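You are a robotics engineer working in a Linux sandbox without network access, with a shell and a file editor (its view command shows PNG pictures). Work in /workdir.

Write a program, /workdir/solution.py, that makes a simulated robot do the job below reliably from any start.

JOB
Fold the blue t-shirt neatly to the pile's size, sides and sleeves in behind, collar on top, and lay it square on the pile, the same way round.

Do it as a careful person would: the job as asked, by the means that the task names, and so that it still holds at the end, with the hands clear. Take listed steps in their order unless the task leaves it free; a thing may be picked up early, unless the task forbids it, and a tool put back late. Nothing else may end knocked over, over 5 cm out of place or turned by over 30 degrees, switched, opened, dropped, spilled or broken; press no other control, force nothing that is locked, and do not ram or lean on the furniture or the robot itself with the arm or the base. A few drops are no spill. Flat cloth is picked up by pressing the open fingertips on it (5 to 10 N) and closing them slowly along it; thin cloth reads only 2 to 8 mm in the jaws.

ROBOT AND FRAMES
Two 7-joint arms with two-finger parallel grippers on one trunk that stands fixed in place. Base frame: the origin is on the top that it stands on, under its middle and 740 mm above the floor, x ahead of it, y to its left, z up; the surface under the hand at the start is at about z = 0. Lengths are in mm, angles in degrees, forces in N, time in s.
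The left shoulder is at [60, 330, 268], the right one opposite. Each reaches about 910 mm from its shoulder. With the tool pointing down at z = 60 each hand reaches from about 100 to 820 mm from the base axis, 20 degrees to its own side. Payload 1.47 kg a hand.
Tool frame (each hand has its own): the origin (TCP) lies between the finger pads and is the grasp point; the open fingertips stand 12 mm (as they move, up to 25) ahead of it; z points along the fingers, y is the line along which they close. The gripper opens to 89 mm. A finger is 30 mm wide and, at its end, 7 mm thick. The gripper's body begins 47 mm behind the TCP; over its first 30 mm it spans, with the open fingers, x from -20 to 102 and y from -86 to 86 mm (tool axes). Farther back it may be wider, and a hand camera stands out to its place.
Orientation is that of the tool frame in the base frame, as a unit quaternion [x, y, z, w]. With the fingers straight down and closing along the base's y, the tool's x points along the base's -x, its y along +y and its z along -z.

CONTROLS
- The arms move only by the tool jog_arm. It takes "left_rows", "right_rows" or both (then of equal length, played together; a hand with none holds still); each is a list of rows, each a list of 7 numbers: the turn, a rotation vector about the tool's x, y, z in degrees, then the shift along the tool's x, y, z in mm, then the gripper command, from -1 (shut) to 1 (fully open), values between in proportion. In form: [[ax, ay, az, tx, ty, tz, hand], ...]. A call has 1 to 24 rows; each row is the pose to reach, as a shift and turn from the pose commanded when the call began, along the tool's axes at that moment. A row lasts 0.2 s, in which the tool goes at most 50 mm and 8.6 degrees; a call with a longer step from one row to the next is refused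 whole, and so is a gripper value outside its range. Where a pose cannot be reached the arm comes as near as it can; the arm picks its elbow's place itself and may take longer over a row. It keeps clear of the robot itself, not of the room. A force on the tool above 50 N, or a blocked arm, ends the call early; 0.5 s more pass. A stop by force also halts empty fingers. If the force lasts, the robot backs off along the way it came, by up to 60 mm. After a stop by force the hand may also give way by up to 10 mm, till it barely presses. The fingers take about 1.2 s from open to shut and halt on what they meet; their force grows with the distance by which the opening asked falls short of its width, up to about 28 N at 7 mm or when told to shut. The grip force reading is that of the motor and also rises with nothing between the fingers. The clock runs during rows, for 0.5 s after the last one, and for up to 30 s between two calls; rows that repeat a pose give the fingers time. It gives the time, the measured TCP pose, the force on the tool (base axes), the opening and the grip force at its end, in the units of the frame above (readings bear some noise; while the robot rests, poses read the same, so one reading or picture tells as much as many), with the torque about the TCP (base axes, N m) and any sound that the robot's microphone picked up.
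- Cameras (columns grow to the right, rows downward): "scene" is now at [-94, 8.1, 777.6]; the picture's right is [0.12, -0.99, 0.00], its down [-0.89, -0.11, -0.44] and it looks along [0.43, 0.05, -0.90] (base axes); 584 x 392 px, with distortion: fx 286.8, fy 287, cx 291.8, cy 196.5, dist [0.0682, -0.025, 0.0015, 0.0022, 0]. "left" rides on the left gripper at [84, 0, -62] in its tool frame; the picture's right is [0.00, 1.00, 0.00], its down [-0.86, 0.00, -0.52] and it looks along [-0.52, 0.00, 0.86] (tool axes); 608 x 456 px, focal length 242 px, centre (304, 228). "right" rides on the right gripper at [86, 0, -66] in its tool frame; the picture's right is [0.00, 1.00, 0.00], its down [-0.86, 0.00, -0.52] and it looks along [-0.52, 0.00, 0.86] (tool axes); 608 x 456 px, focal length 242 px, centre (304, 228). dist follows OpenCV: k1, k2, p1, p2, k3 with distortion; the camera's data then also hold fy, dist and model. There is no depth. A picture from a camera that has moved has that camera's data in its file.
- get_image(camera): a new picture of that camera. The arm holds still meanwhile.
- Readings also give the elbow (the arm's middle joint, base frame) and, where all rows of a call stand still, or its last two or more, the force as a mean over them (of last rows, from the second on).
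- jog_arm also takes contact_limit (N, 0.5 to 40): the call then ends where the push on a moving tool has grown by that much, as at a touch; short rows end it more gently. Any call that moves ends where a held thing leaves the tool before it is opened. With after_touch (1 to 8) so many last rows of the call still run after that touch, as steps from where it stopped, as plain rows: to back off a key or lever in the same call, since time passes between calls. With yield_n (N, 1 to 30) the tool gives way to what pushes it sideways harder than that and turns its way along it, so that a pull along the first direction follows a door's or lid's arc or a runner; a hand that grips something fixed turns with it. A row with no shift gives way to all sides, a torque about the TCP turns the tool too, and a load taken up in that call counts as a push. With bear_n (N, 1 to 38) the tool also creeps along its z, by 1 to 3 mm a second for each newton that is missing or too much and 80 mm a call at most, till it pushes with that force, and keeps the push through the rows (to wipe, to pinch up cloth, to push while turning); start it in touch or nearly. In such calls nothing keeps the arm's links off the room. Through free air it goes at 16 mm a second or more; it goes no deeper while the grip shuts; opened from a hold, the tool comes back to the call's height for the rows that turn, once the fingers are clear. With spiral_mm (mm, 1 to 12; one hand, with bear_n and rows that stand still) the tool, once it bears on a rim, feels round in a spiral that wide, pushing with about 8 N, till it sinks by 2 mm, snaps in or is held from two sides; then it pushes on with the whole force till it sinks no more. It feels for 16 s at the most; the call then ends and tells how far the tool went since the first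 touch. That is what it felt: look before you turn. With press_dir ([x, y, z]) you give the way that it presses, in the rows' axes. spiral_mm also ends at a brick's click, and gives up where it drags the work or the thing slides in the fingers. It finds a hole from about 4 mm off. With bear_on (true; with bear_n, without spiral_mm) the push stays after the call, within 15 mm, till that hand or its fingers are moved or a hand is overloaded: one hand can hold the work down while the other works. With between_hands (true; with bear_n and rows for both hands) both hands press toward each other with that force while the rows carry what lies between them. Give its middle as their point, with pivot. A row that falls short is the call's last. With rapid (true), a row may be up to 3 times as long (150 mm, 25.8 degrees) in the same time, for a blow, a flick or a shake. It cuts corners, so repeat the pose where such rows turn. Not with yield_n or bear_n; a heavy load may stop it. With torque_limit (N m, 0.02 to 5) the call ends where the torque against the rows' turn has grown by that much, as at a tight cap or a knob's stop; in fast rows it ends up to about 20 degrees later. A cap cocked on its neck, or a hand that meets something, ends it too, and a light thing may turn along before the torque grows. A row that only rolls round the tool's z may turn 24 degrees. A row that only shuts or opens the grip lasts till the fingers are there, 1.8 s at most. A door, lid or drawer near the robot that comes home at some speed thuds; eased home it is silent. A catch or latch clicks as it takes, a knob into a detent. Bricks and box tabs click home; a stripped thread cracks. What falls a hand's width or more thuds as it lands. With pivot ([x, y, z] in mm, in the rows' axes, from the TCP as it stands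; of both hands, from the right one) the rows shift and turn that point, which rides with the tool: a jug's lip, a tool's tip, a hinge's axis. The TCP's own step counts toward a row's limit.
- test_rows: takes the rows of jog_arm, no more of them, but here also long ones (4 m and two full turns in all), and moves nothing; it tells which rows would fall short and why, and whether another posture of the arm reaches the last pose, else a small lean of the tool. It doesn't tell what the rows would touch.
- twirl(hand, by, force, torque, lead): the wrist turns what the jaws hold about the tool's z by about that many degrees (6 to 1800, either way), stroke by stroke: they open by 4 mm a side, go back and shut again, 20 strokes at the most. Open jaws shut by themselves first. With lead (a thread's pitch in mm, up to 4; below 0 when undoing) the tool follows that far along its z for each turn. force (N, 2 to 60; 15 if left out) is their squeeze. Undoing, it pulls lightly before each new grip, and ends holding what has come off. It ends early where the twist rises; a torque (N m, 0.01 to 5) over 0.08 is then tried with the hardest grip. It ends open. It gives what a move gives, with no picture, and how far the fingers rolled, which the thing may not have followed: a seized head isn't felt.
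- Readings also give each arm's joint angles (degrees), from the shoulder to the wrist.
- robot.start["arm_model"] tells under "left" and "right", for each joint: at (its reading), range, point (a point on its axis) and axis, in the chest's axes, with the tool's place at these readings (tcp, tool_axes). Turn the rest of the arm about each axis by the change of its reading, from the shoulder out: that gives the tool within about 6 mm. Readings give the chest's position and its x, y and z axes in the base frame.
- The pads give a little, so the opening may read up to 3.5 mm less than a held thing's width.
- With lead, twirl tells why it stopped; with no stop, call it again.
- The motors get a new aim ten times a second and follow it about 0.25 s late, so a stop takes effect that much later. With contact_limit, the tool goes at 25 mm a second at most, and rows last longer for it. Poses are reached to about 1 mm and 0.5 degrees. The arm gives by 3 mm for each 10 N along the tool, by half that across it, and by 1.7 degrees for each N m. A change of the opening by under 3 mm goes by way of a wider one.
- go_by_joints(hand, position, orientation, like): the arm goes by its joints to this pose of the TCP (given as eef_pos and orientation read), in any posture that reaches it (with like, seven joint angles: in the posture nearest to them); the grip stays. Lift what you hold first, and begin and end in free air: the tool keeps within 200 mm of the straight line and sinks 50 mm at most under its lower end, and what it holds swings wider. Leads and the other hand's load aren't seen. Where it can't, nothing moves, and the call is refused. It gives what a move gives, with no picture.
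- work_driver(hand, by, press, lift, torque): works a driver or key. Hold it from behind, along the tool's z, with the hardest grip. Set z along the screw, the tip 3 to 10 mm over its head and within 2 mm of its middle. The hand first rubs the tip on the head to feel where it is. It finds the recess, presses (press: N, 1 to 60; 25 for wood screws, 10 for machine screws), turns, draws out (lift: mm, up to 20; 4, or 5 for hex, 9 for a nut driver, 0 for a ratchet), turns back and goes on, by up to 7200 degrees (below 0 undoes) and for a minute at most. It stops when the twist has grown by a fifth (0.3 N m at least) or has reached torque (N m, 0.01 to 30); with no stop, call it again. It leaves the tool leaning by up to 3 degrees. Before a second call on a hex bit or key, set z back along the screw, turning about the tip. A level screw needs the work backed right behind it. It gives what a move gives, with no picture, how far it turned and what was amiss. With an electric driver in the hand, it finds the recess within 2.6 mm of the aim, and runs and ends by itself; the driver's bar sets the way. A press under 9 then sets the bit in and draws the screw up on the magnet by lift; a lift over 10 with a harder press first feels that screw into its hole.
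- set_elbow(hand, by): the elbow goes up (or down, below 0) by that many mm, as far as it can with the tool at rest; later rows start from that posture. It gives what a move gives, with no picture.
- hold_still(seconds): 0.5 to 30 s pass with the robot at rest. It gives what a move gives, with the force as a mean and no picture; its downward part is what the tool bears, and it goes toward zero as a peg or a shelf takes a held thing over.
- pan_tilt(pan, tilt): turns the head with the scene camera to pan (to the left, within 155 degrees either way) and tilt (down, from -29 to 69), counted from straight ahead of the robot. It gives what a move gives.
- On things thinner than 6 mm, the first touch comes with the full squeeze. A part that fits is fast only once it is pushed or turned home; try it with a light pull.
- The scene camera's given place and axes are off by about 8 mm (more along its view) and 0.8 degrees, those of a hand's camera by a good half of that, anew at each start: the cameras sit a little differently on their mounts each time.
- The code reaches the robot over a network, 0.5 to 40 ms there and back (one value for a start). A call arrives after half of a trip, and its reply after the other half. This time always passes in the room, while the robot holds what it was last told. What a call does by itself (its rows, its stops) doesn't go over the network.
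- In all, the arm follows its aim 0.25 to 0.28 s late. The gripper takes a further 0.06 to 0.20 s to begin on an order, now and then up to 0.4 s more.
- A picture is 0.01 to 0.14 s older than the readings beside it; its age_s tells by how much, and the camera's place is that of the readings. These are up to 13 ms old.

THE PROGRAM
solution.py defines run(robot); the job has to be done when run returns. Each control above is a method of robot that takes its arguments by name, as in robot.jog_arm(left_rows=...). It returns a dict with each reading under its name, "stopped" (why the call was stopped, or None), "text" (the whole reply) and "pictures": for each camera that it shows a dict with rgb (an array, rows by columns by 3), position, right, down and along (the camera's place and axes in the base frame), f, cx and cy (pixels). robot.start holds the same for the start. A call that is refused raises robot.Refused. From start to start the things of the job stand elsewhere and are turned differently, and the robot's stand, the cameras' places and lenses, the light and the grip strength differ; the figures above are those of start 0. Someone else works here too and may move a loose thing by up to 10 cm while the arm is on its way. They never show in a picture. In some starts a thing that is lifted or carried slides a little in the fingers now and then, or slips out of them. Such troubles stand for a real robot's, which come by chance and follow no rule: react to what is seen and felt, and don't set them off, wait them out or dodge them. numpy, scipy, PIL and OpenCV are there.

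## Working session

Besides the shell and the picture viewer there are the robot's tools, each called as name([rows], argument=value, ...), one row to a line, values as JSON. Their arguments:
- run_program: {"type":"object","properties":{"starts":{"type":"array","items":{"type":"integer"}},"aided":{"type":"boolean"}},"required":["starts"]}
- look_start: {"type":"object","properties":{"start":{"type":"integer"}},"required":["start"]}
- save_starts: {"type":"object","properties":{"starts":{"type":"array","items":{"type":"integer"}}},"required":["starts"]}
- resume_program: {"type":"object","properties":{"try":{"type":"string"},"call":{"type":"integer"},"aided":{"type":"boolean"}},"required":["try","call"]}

Start 0 reads:
time_s: 0.0
left_eef_pos: [420.0, 194.6, 259.0]
left_orientation: [0.0, 1.0, 0.0, 0.0]
left_contact_force: [0.6, 0.0, -0.2]
left_torque: [0.01, 0.04, 0.0]
left_grip_width: 88.6
left_finger_force: 0.0
left_joint angles: [38.0, -18.2, -15.6, 129.6, -5.2, 68.1, -154.9]
left_elbow: [32.8, 369.4, 562.8]
right_eef_pos: [430.9, -168.9, 241.2]
right_orientation: [0.0, 1.0, 0.0, 0.0]
right_contact_force: [-0.1, -0.5, -0.7]
right_torque: [-0.01, -0.02, 0.01]
right_grip_width: 88.8
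right_finger_force: 0.1
right_joint angles: [83.0, -22.7, -53.0, 127.7, -19.5, 67.7, -140.1]
right_elbow: [91.0, -418.5, 549.8]
chest position: [0.1, -0.1, 268.0]
chest axes: [[1.0, 0.0, 0.0], [0.0, 1.0, 0.0], [0.0, 0.0, 1.0]]
head pan, tilt: [7.0, 64.0]
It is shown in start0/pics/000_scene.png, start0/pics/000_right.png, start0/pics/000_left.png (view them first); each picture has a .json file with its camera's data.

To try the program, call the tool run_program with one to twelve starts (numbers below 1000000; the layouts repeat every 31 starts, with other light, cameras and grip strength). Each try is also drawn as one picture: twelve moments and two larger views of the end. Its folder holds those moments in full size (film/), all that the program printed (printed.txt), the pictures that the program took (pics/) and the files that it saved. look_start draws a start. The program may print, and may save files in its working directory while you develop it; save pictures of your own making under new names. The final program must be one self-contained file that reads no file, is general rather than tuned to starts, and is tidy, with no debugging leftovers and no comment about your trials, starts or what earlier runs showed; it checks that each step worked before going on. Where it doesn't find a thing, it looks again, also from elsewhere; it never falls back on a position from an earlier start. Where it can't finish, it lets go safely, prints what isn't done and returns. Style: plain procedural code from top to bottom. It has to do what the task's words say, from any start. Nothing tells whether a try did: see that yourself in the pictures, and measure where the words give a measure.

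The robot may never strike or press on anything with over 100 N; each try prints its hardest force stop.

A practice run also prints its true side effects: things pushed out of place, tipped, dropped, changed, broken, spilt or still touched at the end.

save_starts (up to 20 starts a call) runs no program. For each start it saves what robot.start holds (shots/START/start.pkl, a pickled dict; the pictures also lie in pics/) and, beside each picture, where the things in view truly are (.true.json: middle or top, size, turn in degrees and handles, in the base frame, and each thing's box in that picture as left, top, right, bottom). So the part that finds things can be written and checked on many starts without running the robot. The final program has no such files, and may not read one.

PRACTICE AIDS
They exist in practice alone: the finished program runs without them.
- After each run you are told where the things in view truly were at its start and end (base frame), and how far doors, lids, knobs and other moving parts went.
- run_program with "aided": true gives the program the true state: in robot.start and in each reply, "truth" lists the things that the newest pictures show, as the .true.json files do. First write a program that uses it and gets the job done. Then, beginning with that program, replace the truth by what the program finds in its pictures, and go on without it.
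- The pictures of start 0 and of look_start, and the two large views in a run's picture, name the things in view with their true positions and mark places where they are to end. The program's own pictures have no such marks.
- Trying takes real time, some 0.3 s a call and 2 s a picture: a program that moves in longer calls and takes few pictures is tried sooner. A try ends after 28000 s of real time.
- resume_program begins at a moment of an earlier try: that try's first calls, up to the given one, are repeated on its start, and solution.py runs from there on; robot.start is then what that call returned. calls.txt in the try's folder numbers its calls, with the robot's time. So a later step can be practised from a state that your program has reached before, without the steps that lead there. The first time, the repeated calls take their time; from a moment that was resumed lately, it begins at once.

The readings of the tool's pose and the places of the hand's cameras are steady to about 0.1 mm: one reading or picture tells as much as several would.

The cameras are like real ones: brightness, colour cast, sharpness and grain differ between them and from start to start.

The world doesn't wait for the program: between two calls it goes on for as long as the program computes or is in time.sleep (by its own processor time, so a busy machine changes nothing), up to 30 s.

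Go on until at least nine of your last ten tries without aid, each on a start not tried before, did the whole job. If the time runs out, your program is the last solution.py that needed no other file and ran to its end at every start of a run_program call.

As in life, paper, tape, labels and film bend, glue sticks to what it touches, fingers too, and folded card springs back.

```bash
cd /workdir; ls -laR . | head -50; cat start0/pics/*.json; nproc; free -g; python3 -V; pip list 2>/dev/null
```

```text
.:
total 16
drwxr-xr-x  4 agent agent 4096 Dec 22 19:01 .
drwxr-xr-x 22 root  root  4096 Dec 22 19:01 ..
drwxr-xr-x  2 agent agent 4096 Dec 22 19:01 pics
drwxr-xr-x  3 agent agent 4096 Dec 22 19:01 start0

./pics:
total 8
drwxr-xr-x 2 agent agent 4096 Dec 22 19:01 .
drwxr-xr-x 4 agent agent 4096 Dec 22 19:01 ..

./start0:
total 12
drwxr-xr-x 3 agent agent 4096 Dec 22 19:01 .
drwxr-xr-x 4 agent agent 4096 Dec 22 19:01 ..
drwxr-xr-x 2 agent agent 4096 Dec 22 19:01 pics

./start0/pics:
total 960
drwxr-xr-x 2 agent agent   4096 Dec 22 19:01 .
drwxr-xr-x 3 agent agent   4096 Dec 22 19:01 ..
-rw-r--r-- 1 agent agent    191 Jan  1  1970 000_left.json
-rw-r--r-- 1 agent agent 337443 Jan  1  1970 000_left.png
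-rw-r--r-- 1 agent agent    192 Jan  1  1970 000_right.json
-rw-r--r-- 1 agent agent 335396 Jan  1  1970 000_right.png
-rw-r--r-- 1 agent agent    269 Jan  1  1970 000_scene.json
-rw-r--r-- 1 agent agent 283414 Jan  1  1970 000_scene.png
{"position": [335.5, 194.9, 321.2], "right": [0.0002, 1.0, -0.0002], "down": [0.8555, -0.0, 0.5179], "along": [0.5179, -0.0003, -0.8555], "f": 242.1, "cx": 304.0, "cy": 228.0, "age_s": 0.044}{"position": [343.9, -167.9, 306.3], "right": [0.0001, 1.0, -0.0004], "down": [0.8554, 0.0001, 0.518], "along": [0.518, -0.0004, -0.8554], "f": 242.1, "cx": 304.0, "cy": 228.0, "age_s": 0.032}{"position": [-94.0, 8.1, 777.6], "right": [0.1219, -0.9925, 0.0], "down": [-0.8921, -0.1095, -0.4383], "along": [0.435, 0.0534, -0.8988], "f": 286.8, "cx": 291.8, "cy": 196.5, "fy": 287.0, "dist": [0.0682, -0.025, 0.0015, 0.0022, 0], "model": "radial", "age_s": 0.043}2
               total        used        free      shared  buff/cache   available
Mem:               3           0           3           0           0           3
Swap:              0           0           0
Python 3.13.15
```

View /workdir/start0/pics/000_scene.png

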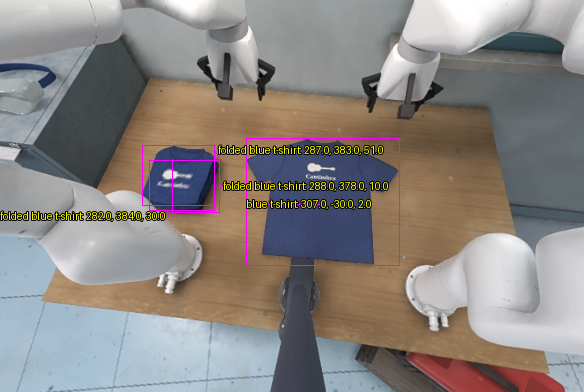

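View /workdir/start0/pics/000_left.png

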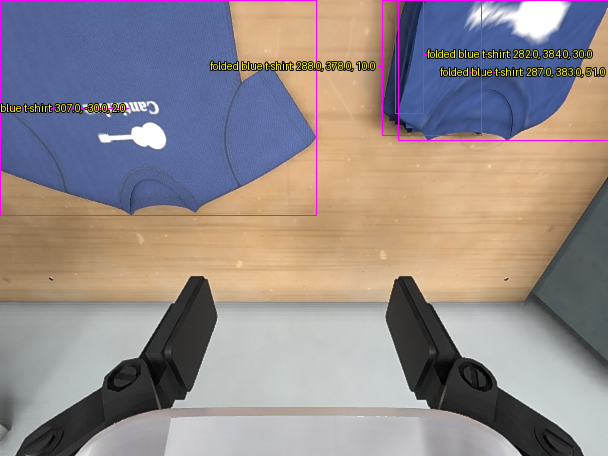

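View /workdir/start0/pics/000_right.png

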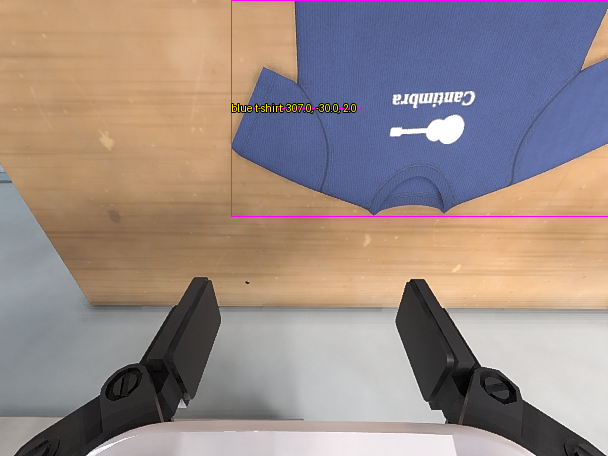

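save_starts(starts=[0,1,2,3,4,5,6,7,8,9,10,11,12,13,14,15,16,17,18,19])

```text
shots/0: start.pkl, pics/000_scene.true.json, pics/000_right.true.json, pics/000_left.true.json
shots/1: start.pkl, pics/000_scene.true.json, pics/000_right.true.json, pics/000_left.true.json
shots/2: start.pkl, pics/000_scene.true.json, pics/000_right.true.json, pics/000_left.true.json
shots/3: start.pkl, pics/000_scene.true.json, pics/000_right.true.json, pics/000_left.true.json
shots/4: start.pkl, pics/000_scene.true.json, pics/000_right.true.json, pics/000_left.true.json
shots/5: start.pkl, pics/000_scene.true.json, pics/000_right.true.json, pics/000_left.true.json
shots/6: start.pkl, pics/000_scene.true.json, pics/000_right.true.json, pics/000_left.true.json
shots/7: start.pkl, pics/000_scene.true.json, pics/000_right.true.json, pics/000_left.true.json
shots/8: start.pkl, pics/000_scene.true.json, pics/000_right.true.json, pics/000_left.true.json
shots/9: start.pkl, pics/000_scene.true.json, pics/000_right.true.json, pics/000_left.true.json
shots/10: start.pkl, pics/000_scene.true.json, pics/000_right.true.json, pics/000_left.true.json
shots/11: start.pkl, pics/000_scene.true.json, pics/000_right.true.json, pics/000_left.true.json
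shots/12: start.pkl, pics/000_scene.true.json, pics/000_right.true.json, pics/000_left.true.json
shots/13: start.pkl, pics/000_scene.true.json, pics/000_right.true.json, pics/000_left.true.json
shots/14: start.pkl, pics/000_scene.true.json, pics/000_right.true.json, pics/000_left.true.json
shots/15: start.pkl, pics/000_scene.true.json, pics/000_right.true.json, pics/000_left.true.json
shots/16: start.pkl, pics/000_scene.true.json, pics/000_right.true.json, pics/000_left.true.json
shots/17: start.pkl, pics/000_scene.true.json, pics/000_right.true.json, pics/000_left.true.json
shots/18: start.pkl, pics/000_scene.true.json, pics/000_right.true.json, pics/000_left.true.json
shots/19: start.pkl, pics/000_scene.true.json, pics/000_right.true.json, pics/000_left.true.json
```

look_start(start=1)

```text
time_s: 0.0
left_eef_pos: [436.9, 234.1, 260.7]
left_orientation: [0.0, 1.0, 0.0, 0.0]
left_contact_force: [0.5, -0.3, -0.1]
left_torque: [-0.01, -0.03, 0.03]
left_grip_width: 88.7
left_finger_force: 0.1
left_joint angles: [77.7, -30.6, -53.2, 127.4, -25.2, 73.7, -143.8]
left_elbow: [75.9, 457.4, 538.5]
right_eef_pos: [363.5, -145.8, 327.1]
right_orientation: [0.0, 1.0, 0.0, 0.0]
right_contact_force: [-0.1, -0.3, -0.2]
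right_torque: [-0.03, -0.03, 0.03]
right_grip_width: 88.7
right_finger_force: 0.2
right_joint angles: [61.1, -26.8, -23.4, 123.8, -10.5, 81.2, -138.4]
right_elbow: [33.4, -418.1, 553.0]
chest position: [-0.0, -0.1, 267.7]
chest axes: [[1.0, 0.0, 0.0], [0.0, 1.0, 0.0], [0.0, 0.0, 1.0]]
head pan, tilt: [-10.8, 65.0]
pictures: runs/002_start1/pics/000_scene.png, runs/002_start1/pics/000_right.png, runs/002_start1/pics/000_left.png
```

```bash
cd /workdir; cat shots/0/pics/000_scene.true.json; echo; python3 -c "
import pickle,json
s=pickle.load(open('shots/0/start.pkl','rb'))
for k,v in s.items():
    if k=='pictures':
        for c,p in v.items(): print(c,{a:(b if a!='rgb' else b.shape) for a,b in p.items()})
    else: print(k,v)
for i in range(20):
    t=json.load(open(f'shots/{i}/pics/000_scene.true.json'))
    print(i)
    for x in (t if isinstance(t,list) else t['things']): print('   ',{k:v for k,v in x.items() if k!='box'})
"
python3 -c "
import cv2,numpy as np
ims=[cv2.imread(f'shots/{i}/pics/000_scene.png') for i in range(20)]
print([i.shape for i in ims])
ims=[cv2.resize(i,(584,392)) for i in ims]
cv2.imwrite('m1.png',np.vstack([np.hstack(ims[r*3:r*3+3]) for r in range(3)]))
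cv2.imwrite('m2.png',np.vstack([np.hstack(ims[9+r*3:9+r*3+3]) for r in range(3)]))
"
```

```text
{"time_s": 0.0, "things": [{"name": "blue t-shirt", "centre": [307.0, -30.0, 2.0], "corners": [[398.0, 205.0, 3.0], [95.0, 112.0, 2.0], [109.0, -189.0, 2.0], [418.0, -255.0, 3.0]], "top_z": 9.0, "own_corners": [[95.0, 112.0, 2.0], [109.0, -189.0, 2.0], [418.0, -255.0, 3.0], [398.0, 205.0, 3.0]], "lies_open": 1.0, "neck": [487.0, -22.0, 2.0], "box": [246, 138, 399, 265]}, {"name": "folded blue t-shirt", "centre": [287.0, 383.0, 51.0], "size": [180.0, 199.0, 20.0], "yaw": -90.0, "tilt": 0, "foot_top_z": [41.0, 61.0], "box": [142, 145, 214, 205]}, {"name": "folded blue t-shirt", "centre": [282.0, 384.0, 30.0], "size": [180.0, 199.0, 20.0], "yaw": -89.0, "tilt": 0, "foot_top_z": [18.0, 43.0], "box": [149, 160, 214, 210]}, {"name": "folded blue t-shirt", "centre": [288.0, 378.0, 10.0], "size": [180.0, 199.0, 20.0], "yaw": -91.0, "tilt": 0, "foot_top_z": [-2.0, 22.0], "box": [172, 160, 219, 212]}]}
stopped None
text time_s: 0.0
left_eef_pos: [420.0, 194.6, 259.0]
left_orientation: [0.0, 1.0, 0.0, 0.0]
left_contact_force: [0.6, 0.0, -0.2]
left_torque: [0.01, 0.04, 0.0]
left_grip_width: 88.6
left_finger_force: 0.0
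left_joint angles: [38.0, -18.2, -15.6, 129.6, -5.2, 68.1, -154.9]
left_elbow: [32.8, 369.4, 562.8]
right_eef_pos: [430.9, -168.9, 241.2]
right_orientation: [0.0, 1.0, 0.0, 0.0]
right_contact_force: [-0.1, -0.5, -0.7]
right_torque: [-0.01, -0.02, 0.01]
right_grip_width: 88.8
right_finger_force: 0.1
right_joint angles: [83.0, -22.7, -53.0, 127.7, -19.5, 67.7, -140.1]
right_elbow: [91.0, -418.5, 549.8]
chest position: [0.1, -0.1, 268.0]
chest axes: [[1.0, 0.0, 0.0], [0.0, 1.0, 0.0], [0.0, 0.0, 1.0]]
head pan, tilt: [7.0, 64.0]
time_s 0.0
left_eef_pos [420.0, 194.6, 259.0]
left_orientation [0.0, 1.0, 0.0, 0.0]
left_contact_force [0.6, 0.0, -0.2]
left_torque [0.01, 0.04, 0.0]
left_grip_width 88.6
left_finger_force 0.0
left_joint angles [38.0, -18.2, -15.6, 129.6, -5.2, 68.1, -154.9]
left_elbow [32.8, 369.4, 562.8]
right_eef_pos [430.9, -168.9, 241.2]
right_orientation [0.0, 1.0, 0.0, 0.0]
right_contact_force [-0.1, -0.5, -0.7]
right_torque [-0.01, -0.02, 0.01]
right_grip_width 88.8
right_finger_force 0.1
right_joint angles [83.0, -22.7, -53.0, 127.7, -19.5, 67.7, -140.1]
right_elbow [91.0, -418.5, 549.8]
chest position [0.1, -0.1, 268.0]
chest axes [[1.0, 0.0, 0.0], [0.0, 1.0, 0.0], [0.0, 0.0, 1.0]]
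head pan, tilt [7.0, 64.0]
scene {'position': array([-94. ,   8.1, 777.6]), 'right': array([ 0.1219, -0.9925,  0.    ]), 'down': array([-0.8921, -0.1095, -0.4383]), 'along': array([ 0.435 ,  0.0534, -0.8988]), 'f': 286.8, 'cx': 291.8, 'cy': 196.5, 'fy': 287.0, 'dist': array([ 0.0682, -0.025 ,  0.0015,  0.0022,  0.    ]), 'model': 'radial', 'age_s': 0.043, 'rgb': (392, 584, 3)}
right {'position': array([ 343.9, -167.9,  306.3]), 'right': array([ 1.e-04,  1.e+00, -4.e-04]), 'down': array([8.554e-01, 1.000e-04, 5.180e-01]), 'along': array([ 5.180e-01, -4.000e-04, -8.554e-01]), 'f': 242.1, 'cx': 304.0, 'cy': 228.0, 'age_s': 0.032, 'rgb': (456, 608, 3)}
left {'position': array([335.5, 194.9, 321.2]), 'right': array([ 2.e-04,  1.e+00, -2.e-04]), 'down': array([ 0.8555, -0.    ,  0.5179]), 'along': array([ 5.179e-01, -3.000e-04, -8.555e-01]), 'f': 242.1, 'cx': 304.0, 'cy': 228.0, 'age_s': 0.044, 'rgb': (456, 608, 3)}
arm_model {'left': {'at': [38.02, -18.21, -15.57, 129.61, -5.19, 68.05, -154.85], 'range': [[-175.0, 175.0], [-116.0, 118.0], [-175.0, 175.0], [-3.0, 181.0], [-175.0, 175.0], [-95.0, 178.0], [-175.0, 175.0]], 'point': [[60.0, 330.0, 0.0], [60.0, 330.0, 0.0], [-12.1, 386.4, 278.4], [34.4, 367.9, 294.2], [351.0, 227.0, 237.8], [351.0, 227.0, 237.8], [419.9, 194.7, 140.8]], 'axis': [[0.0, 0.0, -1.0], [0.616, 0.7877, 0.0], [0.2462, -0.1925, -0.9499], [0.3926, 0.9159, -0.0839], [-0.8396, 0.3941, 0.3737], [0.4249, 0.9052, 0.0], [0.0, 0.0, 1.0]], 'slides': [False, False, False, False, False, False, False], 'tcp': [419.9, 194.7, -9.0], 'tool_axes': [[-1.0, 0.0, 0.0], [0.0, 1.0, 0.0], [0.0, 0.0, -1.0]]}, 'right': {'at': [82.99, -22.73, -53.03, 127.67, -19.51, 67.68, -140.14], 'range': [[-175.0, 175.0], [-116.0, 118.0], [-175.0, 175.0], [-3.0, 181.0], [-175.0, 175.0], [-95.0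, 178.0], [-175.0, 175.0]], 'point': [[60.0, -330.0, 0.0], [60.0, -330.0, 0.0], [46.2, -442.4, 270.3], [91.4, -418.6, 282.5], [372.5, -217.6, 220.0], [372.5, -217.6, 220.0], [430.8, -168.9, 123.0]], 'axis': [[0.0, 0.0, 1.0], [-0.9925, 0.122, 0.0], [-0.0471, -0.3835, 0.9223], [-0.5069, 0.8048, 0.3087], [0.7101, 0.5929, -0.3797], [-0.641, 0.7675, -0.0004], [0.0004, -0.0002, -1.0]], 'slides': [False, False, False, False, False, False, False], 'tcp': [430.9, -168.9, -26.8], 'tool_axes': [[-1.0, -0.0001, -0.0004], [-0.0001, 1.0, -0.0002], [0.0004, -0.0002, -1.0]]}}
0
    {'name': 'blue t-shirt', 'centre': [307.0, -30.0, 2.0], 'corners': [[398.0, 205.0, 3.0], [95.0, 112.0, 2.0], [109.0, -189.0, 2.0], [418.0, -255.0, 3.0]], 'top_z': 9.0, 'own_corners': [[95.0, 112.0, 2.0], [109.0, -189.0, 2.0], [418.0, -255.0, 3.0], [398.0, 205.0, 3.0]], 'lies_open': 1.0, 'neck': [487.0, -22.0, 2.0]}
    {'name': 'folded blue t-shirt', 'centre': [287.0, 383.0, 51.0], 'size': [180.0, 199.0, 20.0], 'yaw': -90.0, 'tilt': 0, 'foot_top_z': [41.0, 61.0]}
    {'name': 'folded blue t-shirt', 'centre': [282.0, 384.0, 30.0], 'size': [180.0, 199.0, 20.0], 'yaw': -89.0, 'tilt': 0, 'foot_top_z': [18.0, 43.0]}
    {'name': 'folded blue t-shirt', 'centre': [288.0, 378.0, 10.0], 'size': [180.0, 199.0, 20.0], 'yaw': -91.0, 'tilt': 0, 'foot_top_z': [-2.0, 22.0]}
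1
    {'name': 'blue t-shirt', 'centre': [316.0, -35.0, 2.0], 'corners': [[387.0, 205.0, 3.0], [94.0, 89.0, 2.0], [131.0, -210.0, 3.0], [444.0, -251.0, 3.0]], 'top_z': 9.0, 'own_corners': [[94.0, 89.0, 2.0], [131.0, -210.0, 3.0], [444.0, -251.0, 3.0], [387.0, 205.0, 3.0]], 'lies_open': 1.0, 'neck': [495.0, -13.0, 2.0]}
    {'name': 'folded blue t-shirt', 'centre': [287.0, 383.0, 51.0], 'size': [180.0, 199.0, 20.0], 'yaw': -90.0, 'tilt': 0, 'foot_top_z': [41.0, 61.0]}
    {'name': 'folded blue t-shirt', 'centre': [282.0, 384.0, 30.0], 'size': [180.0, 199.0, 20.0], 'yaw': -89.0, 'tilt': 0, 'foot_top_z': [18.0, 43.0]}
    {'name': 'folded blue t-shirt', 'centre': [288.0, 378.0, 10.0], 'size': [180.0, 199.0, 20.0], 'yaw': -91.0, 'tilt': 0, 'foot_top_z': [-2.0, 22.0]}
2
    {'name': 'blue t-shirt', 'centre': [260.0, -2.0, 2.0], 'corners': [[357.0, 230.0, 3.0], [52.0, 145.0, 2.0], [58.0, -156.0, 2.0], [365.0, -230.0, 3.0]], 'top_z': 9.0, 'own_corners': [[52.0, 145.0, 2.0], [58.0, -156.0, 2.0], [365.0, -230.0, 3.0], [357.0, 230.0, 3.0]], 'lies_open': 1.0, 'neck': [440.0, 1.0, 2.0]}
    {'name': 'folded blue t-shirt', 'centre': [287.0, 383.0, 51.0], 'size': [180.0, 199.0, 20.0], 'yaw': -90.0, 'tilt': 0, 'foot_top_z': [41.0, 61.0]}
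    {'name': 'folded blue t-shirt', 'centre': [282.0, 384.0, 30.0], 'size': [180.0, 199.0, 20.0], 'yaw': -89.0, 'tilt': 0, 'foot_top_z': [18.0, 43.0]}
    {'name': 'folded blue t-shirt', 'centre': [288.0, 378.0, 10.0], 'size': [180.0, 199.0, 20.0], 'yaw': -91.0, 'tilt': 0, 'foot_top_z': [-2.0, 22.0]}
3
    {'name': 'blue t-shirt', 'centre': [328.0, -22.0, 2.0], 'corners': [[153.0, 163.0, 2.0], [99.0, -133.0, 2.0], [385.0, -266.0, 3.0], [469.0, 186.0, 3.0]], 'top_z': 9.0, 'own_corners': [[153.0, 163.0, 2.0], [99.0, -133.0, 2.0], [385.0, -266.0, 3.0], [469.0, 186.0, 3.0]], 'lies_open': 1.0, 'neck': [505.0, -54.0, 2.0]}
    {'name': 'folded blue t-shirt', 'centre': [287.0, 383.0, 51.0], 'size': [180.0, 199.0, 20.0], 'yaw': -90.0, 'tilt': 0, 'foot_top_z': [41.0, 61.0]}
    {'name': 'folded blue t-shirt', 'centre': [282.0, 384.0, 30.0], 'size': [180.0, 199.0, 20.0], 'yaw': -89.0, 'tilt': 0, 'foot_top_z': [18.0, 43.0]}
    {'name': 'folded blue t-shirt', 'centre': [288.0, 378.0, 10.0], 'size': [180.0, 199.0, 20.0], 'yaw': -91.0, 'tilt': 0, 'foot_top_z': [-2.0, 22.0]}
4
    {'name': 'blue t-shirt', 'centre': [254.0, -27.0, 2.0], 'corners': [[332.0, 212.0, 3.0], [35.0, 103.0, 2.0], [65.0, -196.0, 2.0], [377.0, -246.0, 3.0]], 'top_z': 9.0, 'own_corners': [[35.0, 103.0, 2.0], [65.0, -196.0, 2.0], [377.0, -246.0, 3.0], [332.0, 212.0, 3.0]], 'lies_open': 1.0, 'neck': [433.0, -9.0, 2.0]}
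    {'name': 'folded blue t-shirt', 'centre': [287.0, 383.0, 51.0], 'size': [180.0, 199.0, 20.0], 'yaw': -90.0, 'tilt': 0, 'foot_top_z': [41.0, 61.0]}
    {'name': 'folded blue t-shirt', 'centre': [282.0, 384.0, 30.0], 'size': [180.0, 199.0, 20.0], 'yaw': -89.0, 'tilt': 0, 'foot_top_z': [18.0, 43.0]}
    {'name': 'folded blue t-shirt', 'centre': [288.0, 378.0, 10.0], 'size': [180.0, 199.0, 20.0], 'yaw': -91.0, 'tilt': 0, 'foot_top_z': [-2.0, 22.0]}
5
    {'name': 'blue t-shirt', 'centre': [323.0, -63.0, 2.0], 'corners': [[394.0, 178.0, 3.0], [100.0, 60.0, 2.0], [139.0, -239.0, 3.0], [452.0, -279.0, 3.0]], 'top_z': 9.0, 'own_corners': [[100.0, 60.0, 2.0], [139.0, -239.0, 3.0], [452.0, -279.0, 3.0], [394.0, 178.0, 3.0]], 'lies_open': 1.0, 'neck': [501.0, -41.0, 2.0]}
    {'name': 'folded blue t-shirt', 'centre': [287.0, 383.0, 51.0], 'size': [180.0, 199.0, 20.0], 'yaw': -90.0, 'tilt': 0, 'foot_top_z': [41.0, 61.0]}
    {'name': 'folded blue t-shirt', 'centre': [282.0, 384.0, 30.0], 'size': [180.0, 199.0, 20.0], 'yaw': -89.0, 'tilt': 0, 'foot_top_z': [18.0, 43.0]}
    {'name': 'folded blue t-shirt', 'centre': [288.0, 378.0, 10.0], 'size': [180.0, 199.0, 20.0], 'yaw': -91.0, 'tilt': 0, 'foot_top_z': [-2.0, 22.0]}
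6
    {'name': 'blue t-shirt', 'centre': [302.0, -44.0, 2.0], 'corners': [[304.0, 207.0, 3.0], [55.0, 13.0, 2.0], [174.0, -264.0, 2.0], [486.0, -215.0, 3.0]], 'top_z': 9.0, 'own_corners': [[55.0, 13.0, 2.0], [174.0, -264.0, 2.0], [486.0, -215.0, 3.0], [304.0, 207.0, 3.0]], 'lies_open': 1.0, 'neck': [468.0, 27.0, 2.0]}
    {'name': 'folded blue t-shirt', 'centre': [287.0, 383.0, 51.0], 'size': [180.0, 199.0, 20.0], 'yaw': -90.0, 'tilt': 0, 'foot_top_z': [41.0, 61.0]}
    {'name': 'folded blue t-shirt', 'centre': [282.0, 384.0, 30.0], 'size': [180.0, 199.0, 20.0], 'yaw': -89.0, 'tilt': 0, 'foot_top_z': [18.0, 43.0]}
    {'name': 'folded blue t-shirt', 'centre': [288.0, 378.0, 10.0], 'size': [180.0, 199.0, 20.0], 'yaw': -91.0, 'tilt': 0, 'foot_top_z': [-2.0, 22.0]}
7
    {'name': 'blue t-shirt', 'centre': [315.0, 63.0, 2.0], 'corners': [[367.0, 309.0, 3.0], [83.0, 169.0, 2.0], [145.0, -126.0, 2.0], [460.0, -142.0, 3.0]], 'top_z': 9.0, 'own_corners': [[83.0, 169.0, 2.0], [145.0, -126.0, 2.0], [460.0, -142.0, 3.0], [367.0, 309.0, 3.0]], 'lies_open': 1.0, 'neck': [491.0, 99.0, 2.0]}
    {'name': 'folded blue t-shirt', 'centre': [287.0, 483.0, 51.0], 'size': [180.0, 199.0, 20.0], 'yaw': -90.0, 'tilt': 0, 'foot_top_z': [41.0, 61.0]}
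    {'name': 'folded blue t-shirt', 'centre': [288.0, 478.0, 10.0], 'size': [180.0, 199.0, 20.0], 'yaw': -91.0, 'tilt': 0, 'foot_top_z': [-2.0, 22.0]}
    {'name': 'safety goggles', 'centre': [384.0, 855.0, 247.0], 'size': [164.0, 159.0, 76.0], 'yaw': -90.0, 'tilt': 1, 'foot_top_z': [209.0, 286.0]}
8
    {'name': 'blue t-shirt', 'centre': [251.0, -33.0, 2.0], 'corners': [[74.0, 150.0, 2.0], [23.0, -146.0, 3.0], [311.0, -277.0, 3.0], [389.0, 177.0, 3.0]], 'top_z': 9.0, 'own_corners': [[74.0, 150.0, 2.0], [23.0, -146.0, 3.0], [311.0, -277.0, 3.0], [389.0, 177.0, 3.0]], 'lies_open': 1.0, 'neck': [428.0, -63.0, 2.0]}
    {'name': 'folded blue t-shirt', 'centre': [287.0, 383.0, 51.0], 'size': [180.0, 199.0, 20.0], 'yaw': -90.0, 'tilt': 0, 'foot_top_z': [41.0, 61.0]}
    {'name': 'folded blue t-shirt', 'centre': [282.0, 384.0, 30.0], 'size': [180.0, 199.0, 20.0], 'yaw': -89.0, 'tilt': 0, 'foot_top_z': [18.0, 43.0]}
    {'name': 'folded blue t-shirt', 'centre': [288.0, 378.0, 10.0], 'size': [180.0, 199.0, 20.0], 'yaw': -91.0, 'tilt': 0, 'foot_top_z': [-2.0, 22.0]}
9
    {'name': 'blue t-shirt', 'centre': [334.0, -50.0, 2.0], 'corners': [[426.0, 184.0, 3.0], [123.0, 93.0, 2.0], [135.0, -208.0, 2.0], [443.0, -276.0, 3.0]], 'top_z': 9.0, 'own_corners': [[123.0, 93.0, 2.0], [135.0, -208.0, 2.0], [443.0, -276.0, 3.0], [426.0, 184.0, 3.0]], 'lies_open': 1.0, 'neck': [514.0, -43.0, 2.0]}
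    {'name': 'folded blue t-shirt', 'centre': [287.0, 383.0, 51.0], 'size': [180.0, 199.0, 20.0], 'yaw': -90.0, 'tilt': 0, 'foot_top_z': [41.0, 61.0]}
    {'name': 'folded blue t-shirt', 'centre': [282.0, 384.0, 30.0], 'size': [180.0, 199.0, 20.0], 'yaw': -89.0, 'tilt': 0, 'foot_top_z': [18.0, 43.0]}
    {'name': 'folded blue t-shirt', 'centre': [288.0, 378.0, 10.0], 'size': [180.0, 199.0, 20.0], 'yaw': -91.0, 'tilt': 0, 'foot_top_z': [-2.0, 22.0]}
10
    {'name': 'blue t-shirt', 'centre': [260.0, 80.0, 2.0], 'corners': [[60.0, 237.0, 2.0], [50.0, -63.0, 3.0], [353.0, -154.0, 3.0], [369.0, 306.0, 3.0]], 'top_z': 9.0, 'own_corners': [[60.0, 237.0, 2.0], [50.0, -63.0, 3.0], [353.0, -154.0, 3.0], [369.0, 306.0, 3.0]], 'lies_open': 1.0, 'neck': [440.0, 74.0, 2.0]}
    {'name': 'folded blue t-shirt', 'centre': [287.0, 483.0, 51.0], 'size': [180.0, 199.0, 20.0], 'yaw': -90.0, 'tilt': 0, 'foot_top_z': [41.0, 61.0]}
    {'name': 'folded blue t-shirt', 'centre': [282.0, 484.0, 30.0], 'size': [180.0, 199.0, 20.0], 'yaw': -89.0, 'tilt': 0, 'foot_top_z': [18.0, 43.0]}
    {'name': 'folded blue t-shirt', 'centre': [288.0, 478.0, 10.0], 'size': [180.0, 199.0, 20.0], 'yaw': -91.0, 'tilt': 0, 'foot_top_z': [-2.0, 22.0]}
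11
    {'name': 'blue t-shirt', 'centre': [315.0, -101.0, 2.0], 'corners': [[121.0, 63.0, 2.0], [100.0, -237.0, 2.0], [399.0, -338.0, 3.0], [432.0, 121.0, 3.0]], 'top_z': 9.0, 'own_corners': [[121.0, 63.0, 2.0], [100.0, -237.0, 2.0], [399.0, -338.0, 3.0], [432.0, 121.0, 3.0]], 'lies_open': 1.0, 'neck': [494.0, -114.0, 2.0]}
    {'name': 'folded blue t-shirt', 'centre': [287.0, 333.0, 51.0], 'size': [180.0, 199.0, 20.0], 'yaw': -90.0, 'tilt': 0, 'foot_top_z': [41.0, 61.0]}
    {'name': 'folded blue t-shirt', 'centre': [282.0, 334.0, 30.0], 'size': [180.0, 199.0, 20.0], 'yaw': -89.0, 'tilt': 0, 'foot_top_z': [18.0, 43.0]}
    {'name': 'folded blue t-shirt', 'centre': [288.0, 328.0, 10.0], 'size': [180.0, 199.0, 20.0], 'yaw': -91.0, 'tilt': 0, 'foot_top_z': [-2.0, 22.0]}
12
    {'name': 'blue t-shirt', 'centre': [296.0, -57.0, 2.0], 'corners': [[386.0, 178.0, 3.0], [84.0, 84.0, 2.0], [98.0, -217.0, 3.0], [407.0, -282.0, 3.0]], 'top_z': 9.0, 'own_corners': [[84.0, 84.0, 2.0], [98.0, -217.0, 3.0], [407.0, -282.0, 3.0], [386.0, 178.0, 3.0]], 'lies_open': 1.0, 'neck': [476.0, -48.0, 2.0]}
    {'name': 'folded blue t-shirt', 'centre': [287.0, 383.0, 51.0], 'size': [180.0, 199.0, 20.0], 'yaw': -90.0, 'tilt': 0, 'foot_top_z': [41.0, 61.0]}
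    {'name': 'folded blue t-shirt', 'centre': [282.0, 384.0, 30.0], 'size': [180.0, 199.0, 20.0], 'yaw': -89.0, 'tilt': 0, 'foot_top_z': [18.0, 43.0]}
    {'name': 'folded blue t-shirt', 'centre': [288.0, 378.0, 10.0], 'size': [180.0, 199.0, 20.0], 'yaw': -91.0, 'tilt': 0, 'foot_top_z': [-2.0, 22.0]}
13
    {'name': 'blue t-shirt', 'centre': [316.0, -51.0, 2.0], 'corners': [[128.0, 120.0, 2.0], [96.0, -179.0, 2.0], [392.0, -291.0, 3.0], [441.0, 167.0, 3.0]], 'top_z': 9.0, 'own_corners': [[128.0, 120.0, 2.0], [96.0, -179.0, 2.0], [392.0, -291.0, 3.0], [441.0, 167.0, 3.0]], 'lies_open': 1.0, 'neck': [495.0, -71.0, 2.0]}
    {'name': 'folded blue t-shirt', 'centre': [287.0, 383.0, 51.0], 'size': [180.0, 199.0, 20.0], 'yaw': -90.0, 'tilt': 0, 'foot_top_z': [41.0, 61.0]}
    {'name': 'folded blue t-shirt', 'centre': [282.0, 384.0, 30.0], 'size': [180.0, 199.0, 20.0], 'yaw': -89.0, 'tilt': 0, 'foot_top_z': [18.0, 43.0]}
    {'name': 'folded blue t-shirt', 'centre': [288.0, 378.0, 10.0], 'size': [180.0, 199.0, 20.0], 'yaw': -91.0, 'tilt': 0, 'foot_top_z': [-2.0, 22.0]}
14
    {'name': 'blue t-shirt', 'centre': [283.0, -14.0, 2.0], 'corners': [[330.0, 233.0, 3.0], [49.0, 88.0, 2.0], [116.0, -206.0, 3.0], [432.0, -216.0, 3.0]], 'top_z': 9.0, 'own_corners': [[49.0, 88.0, 2.0], [116.0, -206.0, 3.0], [432.0, -216.0, 3.0], [330.0, 233.0, 3.0]], 'lies_open': 1.0, 'neck': [458.0, 26.0, 2.0]}
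    {'name': 'folded blue t-shirt', 'centre': [287.0, 433.0, 51.0], 'size': [180.0, 199.0, 20.0], 'yaw': -90.0, 'tilt': 0, 'foot_top_z': [41.0, 61.0]}
    {'name': 'folded blue t-shirt', 'centre': [282.0, 434.0, 30.0], 'size': [180.0, 199.0, 20.0], 'yaw': -89.0, 'tilt': 0, 'foot_top_z': [18.0, 43.0]}
    {'name': 'folded blue t-shirt', 'centre': [288.0, 428.0, 10.0], 'size': [180.0, 199.0, 20.0], 'yaw': -91.0, 'tilt': 0, 'foot_top_z': [-2.0, 22.0]}
15
    {'name': 'blue t-shirt', 'centre': [293.0, -29.0, 2.0], 'corners': [[114.0, 152.0, 2.0], [67.0, -145.0, 2.0], [356.0, -272.0, 3.0], [428.0, 183.0, 3.0]], 'top_z': 9.0, 'own_corners': [[114.0, 152.0, 2.0], [67.0, -145.0, 2.0], [356.0, -272.0, 3.0], [428.0, 183.0, 3.0]], 'lies_open': 1.0, 'neck': [471.0, -57.0, 2.0]}
    {'name': 'folded blue t-shirt', 'centre': [287.0, 383.0, 51.0], 'size': [180.0, 199.0, 20.0], 'yaw': -90.0, 'tilt': 0, 'foot_top_z': [41.0, 61.0]}
    {'name': 'folded blue t-shirt', 'centre': [282.0, 384.0, 30.0], 'size': [180.0, 199.0, 20.0], 'yaw': -89.0, 'tilt': 0, 'foot_top_z': [18.0, 43.0]}
    {'name': 'folded blue t-shirt', 'centre': [288.0, 378.0, 10.0], 'size': [180.0, 199.0, 20.0], 'yaw': -91.0, 'tilt': 0, 'foot_top_z': [-2.0, 22.0]}
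16
    {'name': 'blue t-shirt', 'centre': [301.0, -21.0, 2.0], 'corners': [[323.0, 229.0, 3.0], [59.0, 55.0, 2.0], [156.0, -230.0, 2.0], [471.0, -207.0, 3.0]], 'top_z': 9.0, 'own_corners': [[59.0, 55.0, 2.0], [156.0, -230.0, 2.0], [471.0, -207.0, 3.0], [323.0, 229.0, 3.0]], 'lies_open': 1.0, 'neck': [472.0, 37.0, 2.0]}
    {'name': 'folded blue t-shirt', 'centre': [287.0, 433.0, 51.0], 'size': [180.0, 199.0, 20.0], 'yaw': -90.0, 'tilt': 0, 'foot_top_z': [41.0, 61.0]}
    {'name': 'folded blue t-shirt', 'centre': [282.0, 434.0, 30.0], 'size': [180.0, 199.0, 20.0], 'yaw': -89.0, 'tilt': 0, 'foot_top_z': [18.0, 43.0]}
    {'name': 'folded blue t-shirt', 'centre': [288.0, 428.0, 10.0], 'size': [180.0, 199.0, 20.0], 'yaw': -91.0, 'tilt': 0, 'foot_top_z': [-2.0, 22.0]}
17
    {'name': 'blue t-shirt', 'centre': [306.0, 59.0, 2.0], 'corners': [[340.0, 308.0, 3.0], [68.0, 147.0, 2.0], [151.0, -142.0, 2.0], [467.0, -134.0, 3.0]], 'top_z': 9.0, 'own_corners': [[68.0, 147.0, 2.0], [151.0, -142.0, 2.0], [467.0, -134.0, 3.0], [340.0, 308.0, 3.0]], 'lies_open': 1.0, 'neck': [480.0, 109.0, 2.0]}
    {'name': 'folded blue t-shirt', 'centre': [287.0, 483.0, 51.0], 'size': [180.0, 199.0, 20.0], 'yaw': -90.0, 'tilt': 0, 'foot_top_z': [41.0, 61.0]}
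    {'name': 'folded blue t-shirt', 'centre': [282.0, 484.0, 30.0], 'size': [180.0, 199.0, 20.0], 'yaw': -89.0, 'tilt': 0, 'foot_top_z': [18.0, 43.0]}
    {'name': 'folded blue t-shirt', 'centre': [288.0, 478.0, 10.0], 'size': [180.0, 199.0, 20.0], 'yaw': -91.0, 'tilt': 0, 'foot_top_z': [-2.0, 22.0]}
18
    {'name': 'blue t-shirt', 'centre': [269.0, -26.0, 2.0], 'corners': [[113.0, 174.0, 2.0], [31.0, -115.0, 2.0], [304.0, -275.0, 3.0], [429.0, 168.0, 3.0]], 'top_z': 9.0, 'own_corners': [[113.0, 174.0, 2.0], [31.0, -115.0, 2.0], [304.0, -275.0, 3.0], [429.0, 168.0, 3.0]], 'lies_open': 1.0, 'neck': [443.0, -75.0, 2.0]}
    {'name': 'folded blue t-shirt', 'centre': [287.0, 383.0, 51.0], 'size': [180.0, 199.0, 20.0], 'yaw': -90.0, 'tilt': 0, 'foot_top_z': [41.0, 61.0]}
    {'name': 'folded blue t-shirt', 'centre': [282.0, 384.0, 30.0], 'size': [180.0, 199.0, 20.0], 'yaw': -89.0, 'tilt': 0, 'foot_top_z': [18.0, 43.0]}
    {'name': 'folded blue t-shirt', 'centre': [288.0, 378.0, 10.0], 'size': [180.0, 199.0, 20.0], 'yaw': -91.0, 'tilt': 0, 'foot_top_z': [-2.0, 22.0]}
19
    {'name': 'blue t-shirt', 'centre': [276.0, 41.0, 2.0], 'corners': [[278.0, 292.0, 3.0], [29.0, 99.0, 2.0], [147.0, -178.0, 2.0], [460.0, -131.0, 3.0]], 'top_z': 9.0, 'own_corners': [[29.0, 99.0, 2.0], [147.0, -178.0, 2.0], [460.0, -131.0, 3.0], [278.0, 292.0, 3.0]], 'lies_open': 1.0, 'neck': [442.0, 112.0, 2.0]}
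    {'name': 'folded blue t-shirt', 'centre': [237.0, 483.0, 51.0], 'size': [180.0, 199.0, 20.0], 'yaw': -90.0, 'tilt': 0, 'foot_top_z': [41.0, 61.0]}
    {'name': 'folded blue t-shirt', 'centre': [238.0, 478.0, 10.0], 'size': [180.0, 199.0, 20.0], 'yaw': -91.0, 'tilt': 0, 'foot_top_z': [-2.0, 22.0]}
[(392, 584, 3), (392, 584, 3), (392, 584, 3), (392, 584, 3), (392, 584, 3), (392, 584, 3), (392, 584, 3), (392, 584, 3), (392, 584, 3), (392, 584, 3), (392, 584, 3), (392, 584, 3), (392, 584, 3), (392, 584, 3), (392, 584, 3), (392, 584, 3), (392, 584, 3), (392, 584, 3), (392, 584, 3), (392, 584, 3)]
```

View /workdir/m1.png

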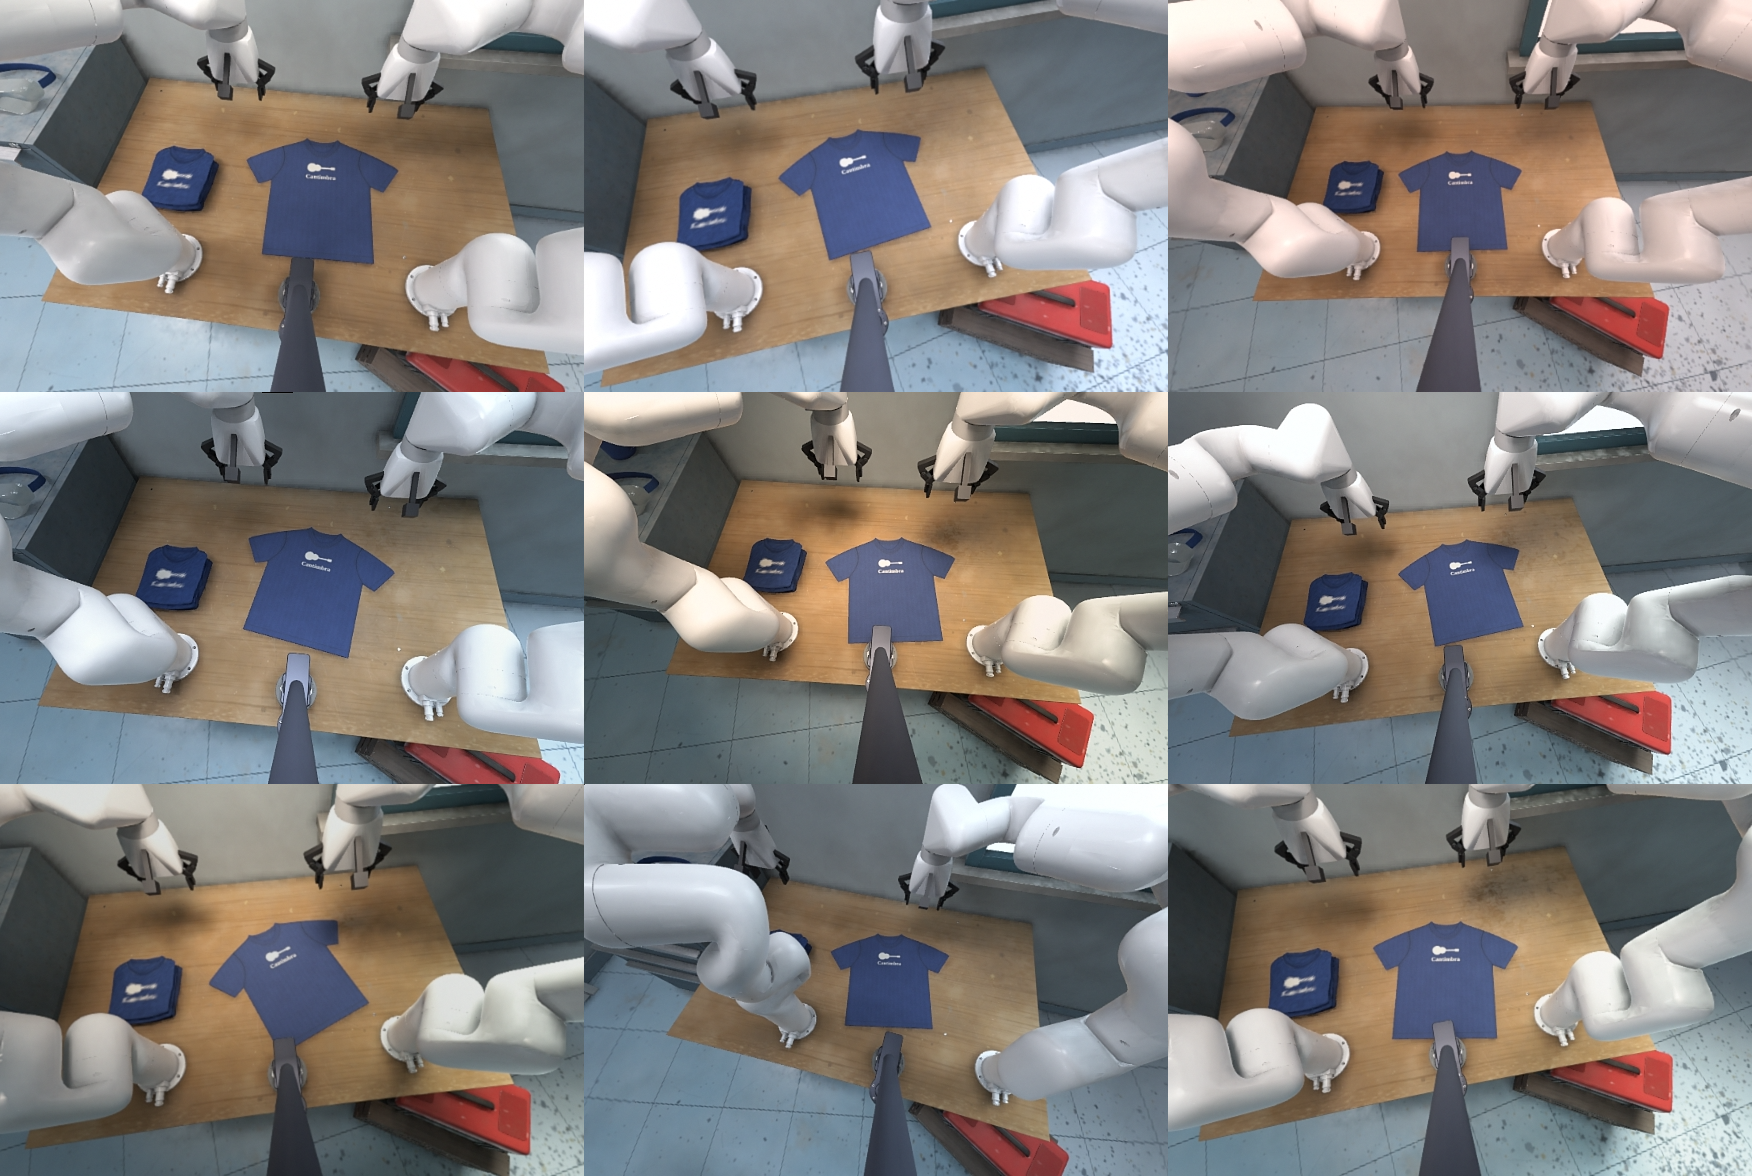

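View /workdir/m2.png

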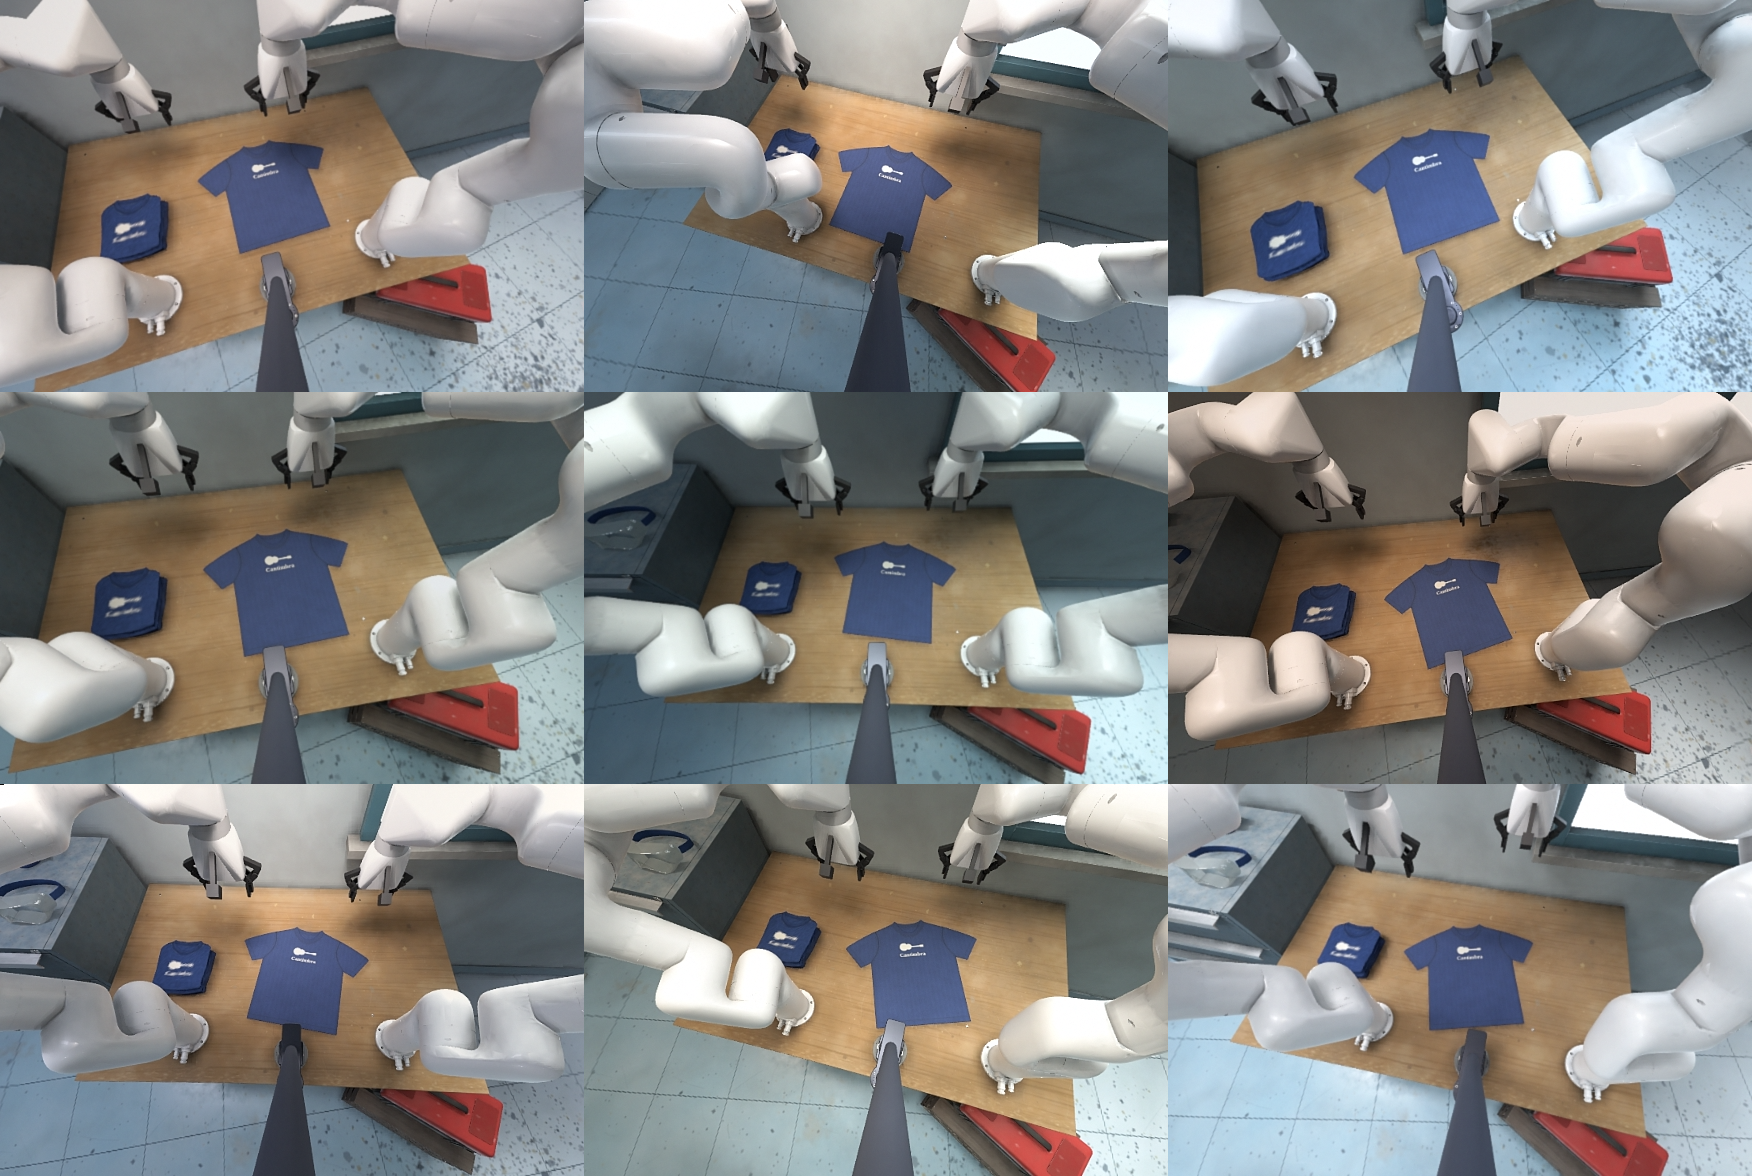

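save_starts(starts=[20,21,22,23,24,25,26,27,28,29,30,31,32,33,34,35,36,37,38,39])

```text
shots/20: start.pkl, pics/000_scene.true.json, pics/000_right.true.json, pics/000_left.true.json
shots/21: start.pkl, pics/000_scene.true.json, pics/000_right.true.json, pics/000_left.true.json
shots/22: start.pkl, pics/000_scene.true.json, pics/000_right.true.json, pics/000_left.true.json
shots/23: start.pkl, pics/000_scene.true.json, pics/000_right.true.json, pics/000_left.true.json
shots/24: start.pkl, pics/000_scene.true.json, pics/000_right.true.json, pics/000_left.true.json
shots/25: start.pkl, pics/000_scene.true.json, pics/000_right.true.json, pics/000_left.true.json
shots/26: start.pkl, pics/000_scene.true.json, pics/000_right.true.json, pics/000_left.true.json
shots/27: start.pkl, pics/000_scene.true.json, pics/000_right.true.json, pics/000_left.true.json
shots/28: start.pkl, pics/000_scene.true.json, pics/000_right.true.json, pics/000_left.true.json
shots/29: start.pkl, pics/000_scene.true.json, pics/000_right.true.json, pics/000_left.true.json
shots/30: start.pkl, pics/000_scene.true.json, pics/000_right.true.json, pics/000_left.true.json
shots/31: start.pkl, pics/000_scene.true.json, pics/000_right.true.json, pics/000_left.true.json
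shots/32: start.pkl, pics/000_scene.true.json, pics/000_right.true.json, pics/000_left.true.json
shots/33: start.pkl, pics/000_scene.true.json, pics/000_right.true.json, pics/000_left.true.json
shots/34: start.pkl, pics/000_scene.true.json, pics/000_right.true.json, pics/000_left.true.json
shots/35: start.pkl, pics/000_scene.true.json, pics/000_right.true.json, pics/000_left.true.json
shots/36: start.pkl, pics/000_scene.true.json, pics/000_right.true.json, pics/000_left.true.json
shots/37: start.pkl, pics/000_scene.true.json, pics/000_right.true.json, pics/000_left.true.json
shots/38: start.pkl, pics/000_scene.true.json, pics/000_right.true.json, pics/000_left.true.json
shots/39: start.pkl, pics/000_scene.true.json, pics/000_right.true.json, pics/000_left.true.json
```

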